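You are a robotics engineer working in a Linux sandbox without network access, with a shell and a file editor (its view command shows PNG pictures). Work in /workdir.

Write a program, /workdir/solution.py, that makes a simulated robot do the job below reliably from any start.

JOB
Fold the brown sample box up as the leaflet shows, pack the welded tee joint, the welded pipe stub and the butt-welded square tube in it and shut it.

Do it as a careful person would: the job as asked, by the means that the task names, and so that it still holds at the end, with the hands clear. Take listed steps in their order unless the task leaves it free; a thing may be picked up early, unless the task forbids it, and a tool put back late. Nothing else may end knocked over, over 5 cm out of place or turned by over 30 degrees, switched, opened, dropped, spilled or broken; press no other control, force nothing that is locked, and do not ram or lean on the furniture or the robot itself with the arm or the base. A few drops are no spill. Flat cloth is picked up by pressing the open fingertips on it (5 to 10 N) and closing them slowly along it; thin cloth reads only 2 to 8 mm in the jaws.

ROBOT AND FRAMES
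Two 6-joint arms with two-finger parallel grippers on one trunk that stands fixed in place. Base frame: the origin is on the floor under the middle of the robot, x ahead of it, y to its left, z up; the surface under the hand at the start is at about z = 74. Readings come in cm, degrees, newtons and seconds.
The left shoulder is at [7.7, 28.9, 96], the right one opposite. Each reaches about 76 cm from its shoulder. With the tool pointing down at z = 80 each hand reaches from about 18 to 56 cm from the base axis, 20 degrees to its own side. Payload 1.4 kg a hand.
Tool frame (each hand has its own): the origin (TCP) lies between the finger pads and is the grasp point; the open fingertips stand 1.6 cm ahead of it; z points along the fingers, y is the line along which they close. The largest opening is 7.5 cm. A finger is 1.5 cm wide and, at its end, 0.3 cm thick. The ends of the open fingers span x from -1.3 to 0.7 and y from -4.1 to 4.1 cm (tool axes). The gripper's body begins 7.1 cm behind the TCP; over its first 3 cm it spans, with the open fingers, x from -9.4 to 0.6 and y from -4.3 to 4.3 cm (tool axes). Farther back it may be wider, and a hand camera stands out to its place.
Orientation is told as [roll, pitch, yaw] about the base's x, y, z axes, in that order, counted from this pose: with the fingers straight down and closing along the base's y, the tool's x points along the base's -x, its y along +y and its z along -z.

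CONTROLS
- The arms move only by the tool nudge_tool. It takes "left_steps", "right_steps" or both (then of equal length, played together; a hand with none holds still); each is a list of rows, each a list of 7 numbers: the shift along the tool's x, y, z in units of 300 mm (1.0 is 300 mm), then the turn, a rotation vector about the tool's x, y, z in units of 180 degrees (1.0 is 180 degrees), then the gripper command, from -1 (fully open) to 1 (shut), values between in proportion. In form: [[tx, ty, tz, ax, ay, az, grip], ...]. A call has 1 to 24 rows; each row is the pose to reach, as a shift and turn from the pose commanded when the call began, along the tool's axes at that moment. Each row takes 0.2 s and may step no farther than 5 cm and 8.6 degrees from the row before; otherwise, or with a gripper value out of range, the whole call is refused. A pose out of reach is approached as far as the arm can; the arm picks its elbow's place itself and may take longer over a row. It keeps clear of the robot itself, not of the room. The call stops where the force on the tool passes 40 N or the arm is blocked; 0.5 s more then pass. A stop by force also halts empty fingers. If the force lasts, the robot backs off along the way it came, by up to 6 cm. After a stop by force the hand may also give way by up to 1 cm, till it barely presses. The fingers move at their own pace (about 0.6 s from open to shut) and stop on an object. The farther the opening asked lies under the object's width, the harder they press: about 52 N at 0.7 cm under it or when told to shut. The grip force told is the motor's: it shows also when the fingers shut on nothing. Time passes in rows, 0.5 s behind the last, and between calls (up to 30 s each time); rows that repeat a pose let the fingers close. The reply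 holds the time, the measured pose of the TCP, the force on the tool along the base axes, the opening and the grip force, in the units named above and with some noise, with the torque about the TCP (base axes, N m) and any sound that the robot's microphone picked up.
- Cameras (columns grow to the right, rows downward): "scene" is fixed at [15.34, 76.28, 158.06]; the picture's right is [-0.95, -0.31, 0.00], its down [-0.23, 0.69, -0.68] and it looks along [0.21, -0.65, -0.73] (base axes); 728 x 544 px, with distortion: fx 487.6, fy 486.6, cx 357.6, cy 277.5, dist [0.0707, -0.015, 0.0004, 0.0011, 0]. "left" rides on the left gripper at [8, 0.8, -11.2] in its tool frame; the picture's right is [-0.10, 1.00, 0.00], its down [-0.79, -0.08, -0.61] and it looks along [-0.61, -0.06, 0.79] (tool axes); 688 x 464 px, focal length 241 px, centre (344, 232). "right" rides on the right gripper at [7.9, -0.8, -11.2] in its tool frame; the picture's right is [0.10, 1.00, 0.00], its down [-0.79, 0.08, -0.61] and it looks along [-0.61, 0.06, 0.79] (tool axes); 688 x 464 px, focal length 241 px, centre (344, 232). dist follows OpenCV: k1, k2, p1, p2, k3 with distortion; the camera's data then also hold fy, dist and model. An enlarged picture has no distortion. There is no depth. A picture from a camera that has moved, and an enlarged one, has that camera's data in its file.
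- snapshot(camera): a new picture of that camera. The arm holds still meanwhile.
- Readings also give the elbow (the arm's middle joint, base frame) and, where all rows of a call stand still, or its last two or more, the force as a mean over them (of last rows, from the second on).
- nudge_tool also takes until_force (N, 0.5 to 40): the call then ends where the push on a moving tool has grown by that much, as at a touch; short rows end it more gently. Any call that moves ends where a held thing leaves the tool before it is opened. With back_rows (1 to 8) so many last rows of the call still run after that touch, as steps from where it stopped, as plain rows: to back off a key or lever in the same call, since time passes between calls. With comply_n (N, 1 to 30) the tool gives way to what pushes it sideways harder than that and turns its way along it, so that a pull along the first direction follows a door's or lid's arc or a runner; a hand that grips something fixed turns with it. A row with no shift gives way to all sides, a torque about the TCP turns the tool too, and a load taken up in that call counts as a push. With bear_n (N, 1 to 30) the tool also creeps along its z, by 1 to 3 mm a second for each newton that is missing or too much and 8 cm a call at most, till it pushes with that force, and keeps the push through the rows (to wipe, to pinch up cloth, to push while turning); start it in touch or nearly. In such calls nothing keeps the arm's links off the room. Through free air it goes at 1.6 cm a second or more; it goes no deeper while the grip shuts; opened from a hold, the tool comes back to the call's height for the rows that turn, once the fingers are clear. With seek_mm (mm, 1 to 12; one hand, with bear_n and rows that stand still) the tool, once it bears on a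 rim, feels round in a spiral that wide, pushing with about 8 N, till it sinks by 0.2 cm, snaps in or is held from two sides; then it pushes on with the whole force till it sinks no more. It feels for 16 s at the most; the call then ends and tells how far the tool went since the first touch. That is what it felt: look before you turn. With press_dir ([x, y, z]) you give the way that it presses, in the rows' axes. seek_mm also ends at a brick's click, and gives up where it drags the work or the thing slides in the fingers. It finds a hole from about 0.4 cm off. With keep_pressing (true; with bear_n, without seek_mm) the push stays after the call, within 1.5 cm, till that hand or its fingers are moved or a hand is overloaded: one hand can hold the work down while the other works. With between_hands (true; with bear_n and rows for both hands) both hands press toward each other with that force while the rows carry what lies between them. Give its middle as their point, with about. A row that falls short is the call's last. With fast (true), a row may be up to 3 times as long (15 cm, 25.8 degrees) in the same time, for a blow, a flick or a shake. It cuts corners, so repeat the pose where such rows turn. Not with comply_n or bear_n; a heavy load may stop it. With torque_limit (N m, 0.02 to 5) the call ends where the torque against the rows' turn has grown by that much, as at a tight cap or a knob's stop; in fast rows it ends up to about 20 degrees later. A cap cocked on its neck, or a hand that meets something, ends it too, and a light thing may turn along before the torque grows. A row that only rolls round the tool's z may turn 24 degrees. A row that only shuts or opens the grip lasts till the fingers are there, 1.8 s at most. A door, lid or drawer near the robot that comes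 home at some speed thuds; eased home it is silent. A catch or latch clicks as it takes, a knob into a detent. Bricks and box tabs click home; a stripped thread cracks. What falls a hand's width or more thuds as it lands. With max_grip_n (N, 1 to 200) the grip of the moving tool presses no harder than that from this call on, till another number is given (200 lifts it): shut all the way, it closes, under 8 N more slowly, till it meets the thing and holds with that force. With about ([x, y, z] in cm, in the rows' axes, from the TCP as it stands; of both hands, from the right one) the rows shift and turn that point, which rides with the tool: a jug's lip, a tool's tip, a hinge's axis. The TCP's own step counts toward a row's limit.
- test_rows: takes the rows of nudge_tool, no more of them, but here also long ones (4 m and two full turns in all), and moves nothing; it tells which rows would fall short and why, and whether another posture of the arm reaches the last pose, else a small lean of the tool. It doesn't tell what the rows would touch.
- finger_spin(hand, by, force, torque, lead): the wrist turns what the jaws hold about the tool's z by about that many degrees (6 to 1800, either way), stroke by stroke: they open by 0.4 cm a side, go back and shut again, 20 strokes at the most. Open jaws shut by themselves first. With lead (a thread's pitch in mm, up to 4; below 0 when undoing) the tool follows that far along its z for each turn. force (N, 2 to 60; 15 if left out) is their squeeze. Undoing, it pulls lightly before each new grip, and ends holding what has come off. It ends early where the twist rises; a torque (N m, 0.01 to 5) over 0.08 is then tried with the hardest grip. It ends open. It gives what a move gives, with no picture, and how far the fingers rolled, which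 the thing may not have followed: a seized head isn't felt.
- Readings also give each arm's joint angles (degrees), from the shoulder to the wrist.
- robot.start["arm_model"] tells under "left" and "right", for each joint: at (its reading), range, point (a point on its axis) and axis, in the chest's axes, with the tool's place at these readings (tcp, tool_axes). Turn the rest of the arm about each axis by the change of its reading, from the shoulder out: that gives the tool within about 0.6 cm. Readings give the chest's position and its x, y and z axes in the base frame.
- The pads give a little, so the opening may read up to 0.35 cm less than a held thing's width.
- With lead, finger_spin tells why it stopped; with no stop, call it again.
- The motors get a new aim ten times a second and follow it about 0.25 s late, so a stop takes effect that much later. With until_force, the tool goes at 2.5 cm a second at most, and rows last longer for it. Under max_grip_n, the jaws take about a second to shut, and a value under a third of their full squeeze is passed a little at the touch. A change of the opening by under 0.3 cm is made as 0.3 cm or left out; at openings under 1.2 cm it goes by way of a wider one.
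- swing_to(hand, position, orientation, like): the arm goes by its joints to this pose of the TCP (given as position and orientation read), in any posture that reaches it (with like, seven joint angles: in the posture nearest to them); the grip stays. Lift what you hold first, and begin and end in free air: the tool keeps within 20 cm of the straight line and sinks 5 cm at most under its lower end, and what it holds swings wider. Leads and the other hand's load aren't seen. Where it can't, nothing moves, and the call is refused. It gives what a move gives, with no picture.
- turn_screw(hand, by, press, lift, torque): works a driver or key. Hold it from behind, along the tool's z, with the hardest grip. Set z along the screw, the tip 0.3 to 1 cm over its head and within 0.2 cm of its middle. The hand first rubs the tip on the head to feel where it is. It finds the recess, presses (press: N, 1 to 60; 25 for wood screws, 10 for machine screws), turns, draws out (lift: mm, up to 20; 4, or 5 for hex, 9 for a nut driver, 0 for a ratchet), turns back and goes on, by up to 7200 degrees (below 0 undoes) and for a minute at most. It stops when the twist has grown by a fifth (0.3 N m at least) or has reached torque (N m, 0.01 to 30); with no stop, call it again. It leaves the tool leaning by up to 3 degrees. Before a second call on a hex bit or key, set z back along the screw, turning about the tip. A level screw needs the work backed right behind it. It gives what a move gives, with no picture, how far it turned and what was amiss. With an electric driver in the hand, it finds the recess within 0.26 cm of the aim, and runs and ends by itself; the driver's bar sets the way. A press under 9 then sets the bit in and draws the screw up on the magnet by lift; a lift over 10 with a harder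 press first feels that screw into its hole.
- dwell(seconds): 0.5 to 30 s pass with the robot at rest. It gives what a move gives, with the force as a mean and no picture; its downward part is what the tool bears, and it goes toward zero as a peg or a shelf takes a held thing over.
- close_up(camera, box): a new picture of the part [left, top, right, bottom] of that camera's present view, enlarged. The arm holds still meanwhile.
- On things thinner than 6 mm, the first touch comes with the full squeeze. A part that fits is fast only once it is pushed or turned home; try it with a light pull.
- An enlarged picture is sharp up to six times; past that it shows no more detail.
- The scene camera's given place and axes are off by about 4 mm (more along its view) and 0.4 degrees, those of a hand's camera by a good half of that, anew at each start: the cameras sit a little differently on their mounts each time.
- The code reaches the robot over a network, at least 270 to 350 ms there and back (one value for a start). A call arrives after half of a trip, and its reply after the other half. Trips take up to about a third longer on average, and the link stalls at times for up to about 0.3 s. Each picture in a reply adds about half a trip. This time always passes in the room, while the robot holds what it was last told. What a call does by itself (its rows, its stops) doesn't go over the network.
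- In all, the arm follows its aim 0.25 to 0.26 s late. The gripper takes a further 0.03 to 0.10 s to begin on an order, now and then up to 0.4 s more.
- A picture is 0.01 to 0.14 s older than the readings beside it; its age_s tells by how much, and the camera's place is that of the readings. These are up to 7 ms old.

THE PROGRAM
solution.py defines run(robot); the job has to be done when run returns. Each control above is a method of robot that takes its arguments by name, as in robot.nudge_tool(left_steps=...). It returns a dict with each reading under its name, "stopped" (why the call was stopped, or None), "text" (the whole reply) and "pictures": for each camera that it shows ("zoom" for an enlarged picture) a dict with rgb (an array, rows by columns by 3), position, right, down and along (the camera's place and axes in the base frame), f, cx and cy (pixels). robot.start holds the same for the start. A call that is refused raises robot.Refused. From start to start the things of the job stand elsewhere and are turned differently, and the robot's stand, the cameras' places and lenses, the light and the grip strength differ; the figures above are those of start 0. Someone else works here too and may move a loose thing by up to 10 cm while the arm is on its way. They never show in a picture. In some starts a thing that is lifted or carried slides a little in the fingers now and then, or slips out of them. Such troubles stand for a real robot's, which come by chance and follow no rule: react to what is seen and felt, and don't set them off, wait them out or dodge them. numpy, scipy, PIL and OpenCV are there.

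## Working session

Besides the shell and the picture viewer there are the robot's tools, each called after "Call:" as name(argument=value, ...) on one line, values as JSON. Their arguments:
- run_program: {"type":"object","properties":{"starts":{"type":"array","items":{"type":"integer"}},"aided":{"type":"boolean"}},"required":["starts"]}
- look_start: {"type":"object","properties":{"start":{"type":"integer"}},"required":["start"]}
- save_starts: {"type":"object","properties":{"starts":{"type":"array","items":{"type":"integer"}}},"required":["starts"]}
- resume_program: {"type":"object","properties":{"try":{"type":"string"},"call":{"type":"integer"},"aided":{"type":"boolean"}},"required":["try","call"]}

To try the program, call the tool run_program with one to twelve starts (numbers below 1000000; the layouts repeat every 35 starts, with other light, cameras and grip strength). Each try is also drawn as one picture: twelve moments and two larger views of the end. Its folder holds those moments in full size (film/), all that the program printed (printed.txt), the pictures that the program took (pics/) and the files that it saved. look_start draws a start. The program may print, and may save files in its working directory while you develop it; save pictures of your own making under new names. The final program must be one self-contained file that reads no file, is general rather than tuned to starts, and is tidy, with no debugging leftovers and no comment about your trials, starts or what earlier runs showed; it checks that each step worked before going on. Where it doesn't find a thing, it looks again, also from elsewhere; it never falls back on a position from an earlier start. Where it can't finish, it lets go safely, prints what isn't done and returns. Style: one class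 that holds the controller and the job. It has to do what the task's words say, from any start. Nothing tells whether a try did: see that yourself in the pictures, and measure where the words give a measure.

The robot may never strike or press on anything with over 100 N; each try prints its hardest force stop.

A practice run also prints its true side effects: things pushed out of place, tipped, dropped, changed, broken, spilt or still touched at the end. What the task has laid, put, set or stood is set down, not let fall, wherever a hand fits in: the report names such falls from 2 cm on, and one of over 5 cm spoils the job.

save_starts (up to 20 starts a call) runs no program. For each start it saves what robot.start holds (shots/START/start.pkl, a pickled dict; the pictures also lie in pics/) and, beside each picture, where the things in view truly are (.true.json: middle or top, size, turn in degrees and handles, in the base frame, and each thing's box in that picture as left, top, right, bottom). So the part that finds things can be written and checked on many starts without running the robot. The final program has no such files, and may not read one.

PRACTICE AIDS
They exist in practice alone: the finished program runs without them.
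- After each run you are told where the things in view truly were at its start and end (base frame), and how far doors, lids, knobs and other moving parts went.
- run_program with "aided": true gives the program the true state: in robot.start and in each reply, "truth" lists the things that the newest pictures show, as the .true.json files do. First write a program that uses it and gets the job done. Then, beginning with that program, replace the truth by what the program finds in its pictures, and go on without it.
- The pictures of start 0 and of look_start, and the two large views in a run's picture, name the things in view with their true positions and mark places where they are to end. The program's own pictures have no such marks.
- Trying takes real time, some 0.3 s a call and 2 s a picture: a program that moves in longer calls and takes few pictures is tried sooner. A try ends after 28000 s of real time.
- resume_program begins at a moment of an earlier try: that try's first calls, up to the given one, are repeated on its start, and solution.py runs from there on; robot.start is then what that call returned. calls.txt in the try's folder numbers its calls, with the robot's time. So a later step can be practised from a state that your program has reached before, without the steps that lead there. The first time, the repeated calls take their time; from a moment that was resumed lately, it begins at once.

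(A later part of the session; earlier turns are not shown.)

```bash
cd /workdir && ls && wc -l src/*.py
```

```text
dev
pics
runs
shots
solution.py
src
src_old9
start0
summ.py
  180 src/a_head.py
  234 src/b_arm.py
  328 src/c_see.py
  147 src/d_find.py
   77 src/d_room.py
  179 src/e_fold.py
  116 src/f_plan.py
  205 src/g_steps.py
   98 src/h_lid.py
   43 src/i_pack.py
 1607 total
```

```bash
cd /workdir && cat src/a_head.py src/b_arm.py
```

```text
"""Fold a flat mailer box, pack three welded samples in it and shut it.

Lengths are in cm, angles in degrees, forces in N. The box's own axes are u
(from its left side to its right side) and v (from its front towards the lid).
"""
from itertools import product
from types import SimpleNamespace

import cv2
import numpy as np
from scipy.ndimage import distance_transform_edt, gaussian_filter, map_coordinates, maximum_filter
from scipy.spatial.transform import Rotation

HANDS = ('left', 'right')
OTHER = {'left': 'right', 'right': 'left'}
SIGN = {'left': 1, 'right': -1}
X, Y, Z = np.eye(3)
DOWN = np.diag([-1., 1., -1.])            # tool axes at roll, pitch and yaw 0
TIP = np.array([0, 0, 1.6])               # fingertips in the tool frame
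PAD = np.array([-.3, 0, 1.6])             # middle of their ends
OPEN = 7.5
TABLE, CARD = 74., .3
PLAN_CORNER, PLAN_SIZE = (5, -55), (80, 130)               # the part of the bench that is mapped

UPPER_ARM, FOREARM = 26.4, np.hypot(24.5, 6)
JOINT_RANGE = np.array([[-148, 173], [-88, 118], [2, 175], [-88, 88], [2, 178], [-118, 118.]])
PARKED = {'left': (-35, -20, 100, 80, 90, 0), 'right': (0, -20, 100, 80, 90, 0)}
HULL = np.array([[-.3, 3, 1, 1], [-.3, -3, 1, 1], [0, 3.2, -8.4, 1.4], [0, -3.2, -8.4, 1.4],
                 [-8.3, 3.2, -8, 1.6], [-8.3, -3.2, -8, 1.6], [8.6, 0, -12, 2.4],
                 [-4.4, 0, -16.6, 4.5]])                   # balls (x, y, z, radius) round a hand
JOINT_STIFFNESS = np.array([80, 80, 80, 10, 10, 10.])      # N m per radian


def vec(*values):
    return np.array(values, float)


def unit(v):
    return np.asarray(v, float) / np.linalg.norm(v)


def cos(angle):
    return np.cos(np.radians(angle))


def sin(angle):
    return np.sin(np.radians(angle))


def atan2(y, x):
    return np.degrees(np.arctan2(y, x))


def wrap(angle, period=360):
    return (angle + period / 2) % period - period / 2


def rot(axis, angle=1.):
    """Rotation by the vector axis * angle."""
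    return cv2.Rodrigues(np.radians(np.asarray(axis, float) * angle))[0]


def rotvec(R):
    return Rotation.from_matrix(R).as_rotvec(degrees=True)


def tool_axes(z, x):
    """Tool orientation with the fingers along z and the camera towards x."""
    z = unit(z)
    x = unit(x - (x @ z) * z)
    return np.stack([x, np.cross(z, x), z], 1)


def steps(a, b, size):
    """Evenly spaced values after a, up to and with b."""
    return np.linspace(a, b, int(abs(b - a) / size) + 2)[1:]


def through(*corners, size=8):
    """Tuples that lead from corner to corner, with no value changing by more than `size`."""
    corners = np.array(corners, float)
    return [a + (b - a) * t for a, b in zip(corners, corners[1:])
            for t in steps(0, 1, size / max(size, abs(b - a).max()))]


def blank_panels():
    """The die cut: name -> (parent, point on the crease, outward direction, outline)."""
    def both(half):
        return half + [(-u, v) for u, v in half[::-1]]

    def flip(outline, su, sv=1):
        return [(su * u, sv * v) for u, v in outline]

    side = [(10.15, -8.45), (15.45, -8.45), (15.45, 8.45), (10.15, 8.45)]
    ear = [(10.5, 8.32), (15.3, 8.32), (15.3, 12.3), (14.35, 14.3), (10.5, 14.3)]
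    wing = [(9.7, 14.5), (10.7, 14.8), (11.55, 15.4), (12.4, 16.3), (13.25, 17.6),
            (14.2, 19.6), (14.2, 27.9), (9.7, 29.55)]
    panels = {
        'base': (None, (0, 0), (0, 0), both([(10.15, -8.65), (10.15, 8.65)])),
        'front wall': ('base', (0, -8.65), (0, -1), both([(10.2, -14.), (10.2, -8.65)])),
        'wall top': ('front wall', (0, -13.96), (0, -1), both([(9.85, -14.64), (9.85, -13.96)])),
        'inner wall': ('wall top', (0, -14.64), (0, -1), both([(9.6, -19.8), (9.85, -14.64)])),
        'back wall': ('base', (0, 8.65), (0, 1), both([(10.2, 8.65), (10.2, 14.)])),
        'lid': ('back wall', (0, 13.96), (0, 1), both([(9.7, 13.96), (9.7, 30.28)])),
        'lid flap': ('lid', (0, 30.28), (0, 1), both([(9.15, 30.28), (8.1, 34.8)]))}
    for name, su in (('left', -1), ('right', 1)):
        panels[f'{name} side'] = ('base', (su * 10.15, 0), (su, 0), flip(side, su))
        for end, sv in (('front', -1), ('back', 1)):
            panels[f'{name} {end} ear'] = (f'{name} side', (su * 12.9, sv * 8.32), (0, sv),
                                           flip(ear, su, sv))
        panels[f'{name} lid wing'] = ('lid', (su * 9.7, 23.7), (su, 0), flip(wing, su))
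    return panels


def prism(outline, height):
    return np.array([(x, y, z) for x, y in outline for z in (0, height)])


def slab(length, width, height):
    return prism(product((-length / 2, length / 2), (-width / 2, width / 2)), height)


# The samples as convex pieces, lying along x.
SAMPLES = {'tee joint': [slab(7, 4.4, .5), slab(7, .5, 2.7)],
           'pipe stub': [slab(4.6, 4.6, .5), prism([(1.5 * cos(a), 1.5 * sin(a)) for a in range(0, 360, 30)], 2.7)],
           'square tube': [slab(8, 2.5, 2.5)]}
PANELS = blank_panels()
NAMES = list(PANELS)
PARENTS = np.array([NAMES.index(PANELS[name][0] or name) for name in NAMES])
# Flaps that are taken by their edge: their length, and where along the crease that can be done.
FLAPS = {'left side': (5.3, (-5, 0, 5)), 'right side': (5.3, (-5, 0, 5)),
         'left lid wing': (4.5, (-1.5, 1.5)), 'right lid wing': (4.5, (-1.5, 1.5)),
         'lid flap': (4.52, (-3, 0, 3)), 'wall top': (5.84, (3.3,))}

# The way of the finger that rolls the front in: its tip's distance inside the front crease and
# height over it, the tool's angle, the opening, and the push inward and down.
ROLL = [(0, 9.3, 72, 4.5, 2.5, 0), (1.3, 9.2, 72, 5, 4, 1), (2.5, 8.6, 72, 5, 4, 3), (3.2, 7.8, 72, 5.2, 3, 4),
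        (3.4, 6.8, 72, 5.2, 1, 6), (3.4, 5.8, 74, 5, 0, 8), (3.3, 4.9, 76, 4.6, 0, 12), (3, 4, 80, 3.8, 0, 10),
        (2.4, 3.2, 86, 2.8, 0, 6), (1.6, 2.4, 90, 1.9, 0, 4), (1, 1.7, 91, 1.2, 0, 3)]

# Layout of the estimated state: each arm's errors (6 joints, foot, camera mount),
# the scene camera's error, the box (x, y, yaw) and the angle of every crease.
ARM = {'left': np.arange(15), 'right': np.arange(15, 30)}
SCENE = np.arange(30, 36)
BOX = np.arange(36, 39)
CREASE = {name: 39 + i for i, name in enumerate(NAMES[1:])}
STATES = 39 + len(CREASE)


class Trouble(Exception):
    """An attempt at a step has to be given up."""


class BoxPacker:
    """The controller and the job."""

    def __init__(self, robot):
        self.robot = robot
        self.reply = start = robot.start
        self.command = {h: self.reading(h) for h in HANDS}
        self.jaws = {h: OPEN for h in HANDS}
        self.scene = {**start['pictures']['scene'], 'name': 'scene'}
        self.mount = {}
        for h in HANDS:
            p, R = self.command[h]
            picture = start['pictures'][h]
            self.mount[h] = (R.T @ (picture['position'] - p), R.T @ self.camera_axes(picture))
        self.state = np.zeros(STATES)
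        spread = np.full(STATES, .2)
        for h in HANDS:
            spread[ARM[h]] = [.7, .7, .7, 4, 2.5, 2.5, 1.8, .8, .8, .2, .2, .2, .25, .25, .25]
        spread[SCENE] = [.4, .4, .4, .35, .35, .35]
        self.covariance = np.diag(spread ** 2)
        self.bench_edge, self.bench_end, self.room = 15, -55, np.full(PLAN_SIZE, 50.)
        self.parts, self.packed = [], []
        self.clicks = 0
        self.borders = [self.border(name) for name in NAMES]
        self.edges = self.edge_samples()
        self.carried_by = np.array([[self.hangs_on(a, b) for b in CREASE] for a in NAMES])

    # ------------------------------------------------------------------ kinematics

    @staticmethod
    def joints_for(hand, p, R):
        """Joint angles for tool poses, and how much reach is to spare."""
        s = SIGN[hand]
        x, y, z = np.moveaxis(p - R @ vec(4.4, 0, 16.63) - vec(6, 30 * s, 96), -1, 0)
        azimuth = atan2(y, x)
        ahead = cos(azimuth)[..., None] * R[..., 0, :] + sin(azimuth)[..., None] * R[..., 1, :]
        aside = cos(azimuth)[..., None] * R[..., 1, :] - sin(azimuth)[..., None] * R[..., 0, :]
        pitch = atan2(ahead[..., 2], -R[..., 2, 2])
        sideways = atan2(aside[..., 2], np.hypot(ahead[..., 2], R[..., 2, 2]))
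        out, up = np.hypot(x, y) - 2 - 7.4 * sin(pitch), z + 7.4 * cos(pitch)
        span = np.hypot(out, up)
        bend = np.degrees(np.arccos(np.clip(
            (span ** 2 - UPPER_ARM ** 2 - FOREARM ** 2) / (2 * UPPER_ARM * FOREARM), -1, 1)))
        shoulder = atan2(out, up) - atan2(FOREARM * sin(bend), UPPER_ARM + FOREARM * cos(bend))
        elbow = bend + atan2(6, 24.5)
        raised = cos(pitch) * R[..., 2, 0] - sin(pitch) * ahead[..., 0]
        roll = atan2(-cos(sideways) * aside[..., 0] - sin(sideways) * raised,
                     -cos(pitch) * ahead[..., 0] - sin(pitch) * R[..., 2, 0])
        q = np.stack([-s * azimuth, shoulder, elbow, 180 - pitch - shoulder - elbow,
                      90 + s * sideways, s * roll], -1)
        return q, UPPER_ARM + FOREARM - span

    @staticmethod
    def pose_for(hand, q):
        """Tool position and axes at these joint angles, with the joints' axes and places."""
        s = SIGN[hand]
        heading = rot(Z, -s * q[0])
        foot = vec(6, 30 * s, 96)
        shoulder = foot + 2 * heading[:, 0]
        elbow = shoulder + heading @ rot(Y, q[1]) @ (UPPER_ARM * Z)
        knuckle = elbow + heading @ rot(Y, q[1] + q[2] - 90) @ vec(24.5, 0, 6)
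        link = heading @ rot(Y, q[1] + q[2] + q[3] - 180)
        wrist = knuckle - 7.4 * link[:, 2]
        R = link @ rot(X, s * (q[4] - 90)) @ rot(Z, s * q[5]) @ DOWN
        axes = np.array([-s * Z, *[heading[:, 1]] * 3, s * link[:, 0], -s * R[:, 2]])
        places = np.array([foot, shoulder, elbow, knuckle, wrist, wrist])
        return wrist + 4.4 * R[:, 0] + 16.63 * R[:, 2], R, axes, places

    def reading(self, hand):
        angles = self.reply[f'{hand}_orientation']
        return (np.array(self.reply[f'{hand}_position']),
                Rotation.from_euler('xyz', angles, degrees=True).as_matrix() @ DOWN)

    def truly(self, hand, p, R, state=None):
        """Where the tool really is when it reads p and R."""
        errors = (self.state if state is None else state)[ARM[hand]]
        p, R, axes, places = self.pose_for(hand, self.joints_for(hand, p, R)[0] + errors[:6])
        return p + errors[6:9], R, axes, places + errors[6:9]

    def tool(self, hand):
        return self.truly(hand, *self.reading(hand))[:2]

    def point(self, hand, at=TIP):
        p, R = self.tool(hand)
        return p + R @ at

    def width(self, hand):
        return self.reply[f'{hand}_gripper_width']

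    def aim(self, hand, point, R, at=TIP, push=None):
        """The command that puts the tool's point `at` on `point`, pushing with force `push`."""
        errors = self.state[ARM[hand]]
        q, spare = self.joints_for(hand, point - R @ at - errors[6:9], R)
        if spare < 0:
            raise Trouble(f'the {hand} hand cannot reach {point.round()}')
        if push is not None:
            _, _, axes, places = self.pose_for(hand, q)
            torques = np.cross(axes, (point - errors[6:9] - places) / 100) @ push
            lead = np.degrees(torques / JOINT_STIFFNESS)
            offset = np.linalg.norm(self.pose_for(hand, q + lead)[0] - self.pose_for(hand, q)[0])
            q = q + lead * min(1, 9.2 / max(offset, 1))
        return self.pose_for(hand, q - errors[:6])[:2]

    def freedom(self, hand, p, R):
        """How far (degrees) a command is from the nearest joint limit."""
        q, spare = self.joints_for(hand, p, R)
        return min((q - JOINT_RANGE[:, 0]).min(), (JOINT_RANGE[:, 1] - q).min(), 8 * spare)

    def ease(self, hand, points, R):
        """Room (degrees; a cm counts four) that the arm has with its fingertips at these poses."""
        errors = self.state[ARM[hand]]
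        p = points - R @ PAD
        q, spare = self.joints_for(hand, p - errors[6:9], R)
        q = q - errors[:6]
        joints = np.minimum(q - JOINT_RANGE[:, 0], JOINT_RANGE[:, 1] - q).min(-1)
        balls = p[..., None, :] + HULL[:, :3] @ np.swapaxes(R, -1, -2)
        room = self.clearance(balls) - HULL[:, 3]
        bench = balls[..., 2:, 2] - HULL[2:, 3] - TABLE
        footing = np.where(points[..., 2] < TABLE + .5, points[..., 0] - self.bench_edge - 1, 9)
        return np.min([joints, 8 * spare, 4 * room.min(-1), 4 * bench.min(-1), 4 * footing], 0)

    def clearance(self, points):
        """Distance from the robot's own platform, the wall, and what stands or lies on the bench."""
        x, y, z = np.moveaxis(points, -1, 0)
        platform = np.hypot(np.maximum(x - 15, 0), np.maximum(abs(z - 89) - 3, 0))
        standing = map_coordinates(self.room, [x - PLAN_CORNER[0], y - PLAN_CORNER[1]], order=1, mode='nearest')
        lying = [np.maximum(np.hypot(x - part.centre[0], y - part.centre[1]) - 3.5, z - TABLE - 2)
                 for part in self.parts]
        return np.min([platform, y - self.bench_end, standing + .2 * (z - TABLE), *lying], 0)

    def body(self, hand, p, R, width):
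        """Balls (x, y, z, radius) that cover the hand, then the arm."""
        balls = [(x, side * (width / 2 + (1.6 - z) * .12), z, r) for side in (-1, 1)
                 for z, xs, r in ((1., (-.3,), .5), (-.2, (-1.2, 0), .6),
                                  (-1.6, (-2.3, -1.2, -.1), .75), (-3.1, (-3.4, -1.8, -.2), .9),
                                  (-4.7, (-4.7, -2.5, -.3), 1.05),
                                  (-6.3, (-8.3, -6.3, -4.3, -2.3, -.3), 1.2)) for x in xs]
        balls += [(x, y, -8.6, 1.5) for x in (-8, -4.4, -.8) for y in (-3, 0, 3)]
        balls += [(-4.4, 0, z, 3.3) for z in (-11, -14, -17)] + [(-8.8, 0, -11, 2)]
        balls += [(x, 0, -12, .9) for x in (0, 2, 4, 6)] + [(8.6, 0, -12, 2.4)]
        balls = np.array(balls)
        p, R, axes, (_, shoulder, elbow, knuckle, wrist, _) = self.truly(hand, p, R)
        balls[:, :3] = balls[:, :3] @ R.T + p
        out = SIGN[hand] * axes[4]
        arm = [(*(wrist + 6 * out), 3.6), (*(.6 * knuckle + .4 * wrist + 4 * out), 3.4)]
        arm += [(*(elbow + (knuckle - elbow) * t), 4.) for t in (1, .8, .6, .4, .2)]
        arm += [(*(shoulder + (elbow - shoulder) * t), 4.5) for t in (1, .8, .55, .3)]
        return np.vstack([balls, arm])

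    @staticmethod
    def gap(a, b):
        return (np.linalg.norm(a[:, None, :3] - b[None, :, :3], axis=2)
                - a[:, None, 3] - b[None, :, 3]).min()

    # ------------------------------------------------------------------ motion

    def call(self, name, **arguments):
        reply = getattr(self.robot, name)(**arguments)
        if 'left_position' in reply:
            self.reply = reply
            self.clicks += str(reply.get('heard')).count('click')
        return reply

    def rows(self, hand, way, step, turn):
        """Cut a way of (position, axes[, opening]) commands into short rows."""
        rows = []
        (p0, R0), w0 = self.command[hand], self.jaws[hand]
        for p, R, *opening in way:
            w = opening[0] if opening else w0
            spin = rotvec(R0.T @ R)
            n = max(1, int(np.ceil(max(np.linalg.norm(p - p0) / step,
                                       np.linalg.norm(spin) / turn) - 1e-6)))
            rows += [(p0 + (p - p0) * t, R0 @ rot(spin, t), w0 + (w - w0) * t)
                     for t in np.arange(1, n + 1) / n]
            p0, R0, w0 = p, R, w
        return rows

    def move(self, ways, step=3., turn=7., hold=0, **options):
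        """Play one way for each hand named. Returns why it was stopped, or None."""
        rows = {h: self.rows(h, way, step, turn) for h, way in ways.items()}
        n = max(map(len, rows.values())) + hold
        rows = {h: r + r[-1:] * (n - len(r)) for h, r in rows.items()}
        for first in range(0, n, 24):
            arguments = dict(options)
            for h in rows:
                p0, R0 = self.command[h]
                arguments[f'{h}_steps'] = [
                    [*(R0.T @ (p - p0) / 30).tolist(), *(rotvec(R0.T @ R) / 180).tolist(),
                     float(np.clip(1 - 2 * w / OPEN, -1, 1))]
                    for p, R, w in rows[h][first:first + 24]]
            reply = self.call('nudge_tool', **arguments)
            for h in rows:
                *self.command[h], self.jaws[h] = rows[h][first:first + 24][-1]
            stopped = reply['stopped'] or ('out of reach' if 'out of reach' in reply['text'] else None)
            if stopped:
                rest = {h: [self.command[h]] for h in HANDS}
                self.command = {h: self.reading(h) for h in HANDS}
                if 'held thing left' not in stopped:
                    return stopped
                row = first + int(stopped.split('row ')[1].split()[0]) - 1
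                rest.update({h: r[row:] for h, r in rows.items()})
                return self.move(rest, max(step, 3), max(turn, 7), **options)
        return None

    def set_jaws(self, hand, width, hold=3, **options):
        return self.move({hand: [(*self.command[hand], width)]}, hold=hold, **options)

    def park(self, hand):
        goal = self.pose_for(hand, PARKED[hand])[:2]
        if np.linalg.norm(self.command[hand][0] - goal[0]) > 3:
            self.travel(hand, goal, OPEN)

    def route(self, hand, goal, detour, floor):
        """Commands that rise, pass over the box and the samples with even joint moves, and come down."""
        tops = [self.rim()] + [SAMPLES['square tube'][0] @ rot(Z, part.yaw).T + vec(*part.centre, TABLE)
                               for part in self.parts]
        tops = np.vstack(tops)

        def rise(pose):
            balls = self.body(hand, *pose, OPEN)[:-6]
            near = np.linalg.norm(balls[:, None, :2] - tops[:, :2], axis=2) < balls[:, 3:] + 5
            below = np.maximum(np.where(near, tops[:, 2], 0).max(1) + 2.8, TABLE + floor)
            return max(0, (below + balls[:, 3] - balls[:, 2]).max())

        def joints(pose, lift):
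            q = self.joints_for(hand, pose[0] + lift * Z, pose[1])[0]
            return np.clip(q, JOINT_RANGE[:, 0] + 2, JOINT_RANGE[:, 1] - 2)

        a, b = (joints(pose, rise(pose)) for pose in (self.command[hand], goal))
        span = (abs(b - a) + 3 * np.abs(detour)) * [1.4, 1, 1, 1, 1, 1]
        poses = [self.pose_for(hand, a + (b - a) * t + np.multiply(detour, sin(180 * t)))[:2]
                 for t in np.linspace(0, 1, 2 + int(span.max() / 7))]
        lifts = maximum_filter([rise(pose) for pose in poses], 3)
        return [self.pose_for(hand, joints(pose, lift))[:2] for pose, lift in zip(poses, lifts)] + [goal]

    def travel(self, hand, goal, width=None, floor=6):
        """Go to the command `goal` by the route that keeps clearest of the other arm and the room."""
        other = self.body(OTHER[hand], *self.reading(OTHER[hand]), self.width(OTHER[hand]))
        routes = []
        for out, back in ((0, 0), (0, 15), (20, 0), (20, 15), (-15, 15), (35, 25)):
            route = self.route(hand, goal, (-out, -back, back, 0, 0, 0), floor)
            bodies = [self.body(hand, *pose, OPEN) for pose in route[1:-2]]
            gaps = [min(self.gap(b, other) - 1, (self.clearance(b[:-4, :3]) - b[:-4, 3]).min()) for b in bodies]
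            routes.append((np.square(np.minimum(np.array(gaps) - 1, 0)).sum() + len(routes), route))
            if routes[-1][0] < len(routes) + 1:
                break
        first, *rest = min(routes, key=lambda route: route[0])[1]
        width = self.jaws[hand] if width is None else width
        if self.move({hand: [first] + [(*pose, width) for pose in rest]}, step=4.5, turn=8.4, hold=1):
            raise Trouble(f'the {hand} arm was stopped on its way')
        p, R = self.reading(hand)
        if np.linalg.norm(p - goal[0]) > 2 or np.linalg.norm(rotvec(R.T @ goal[1])) > 5:
            self.command[hand] = p, R
            self.move({hand: [goal]}, hold=1)

    def settle(self, hand, goal):
        """Take out what the soft joints leave between the command and the reading."""
        p, R = self.reading(hand)
        command = self.command[hand]
        self.move({hand: [(command[0] + goal[0] - p, goal[1] @ R.T @ command[1])]}, hold=1)
```

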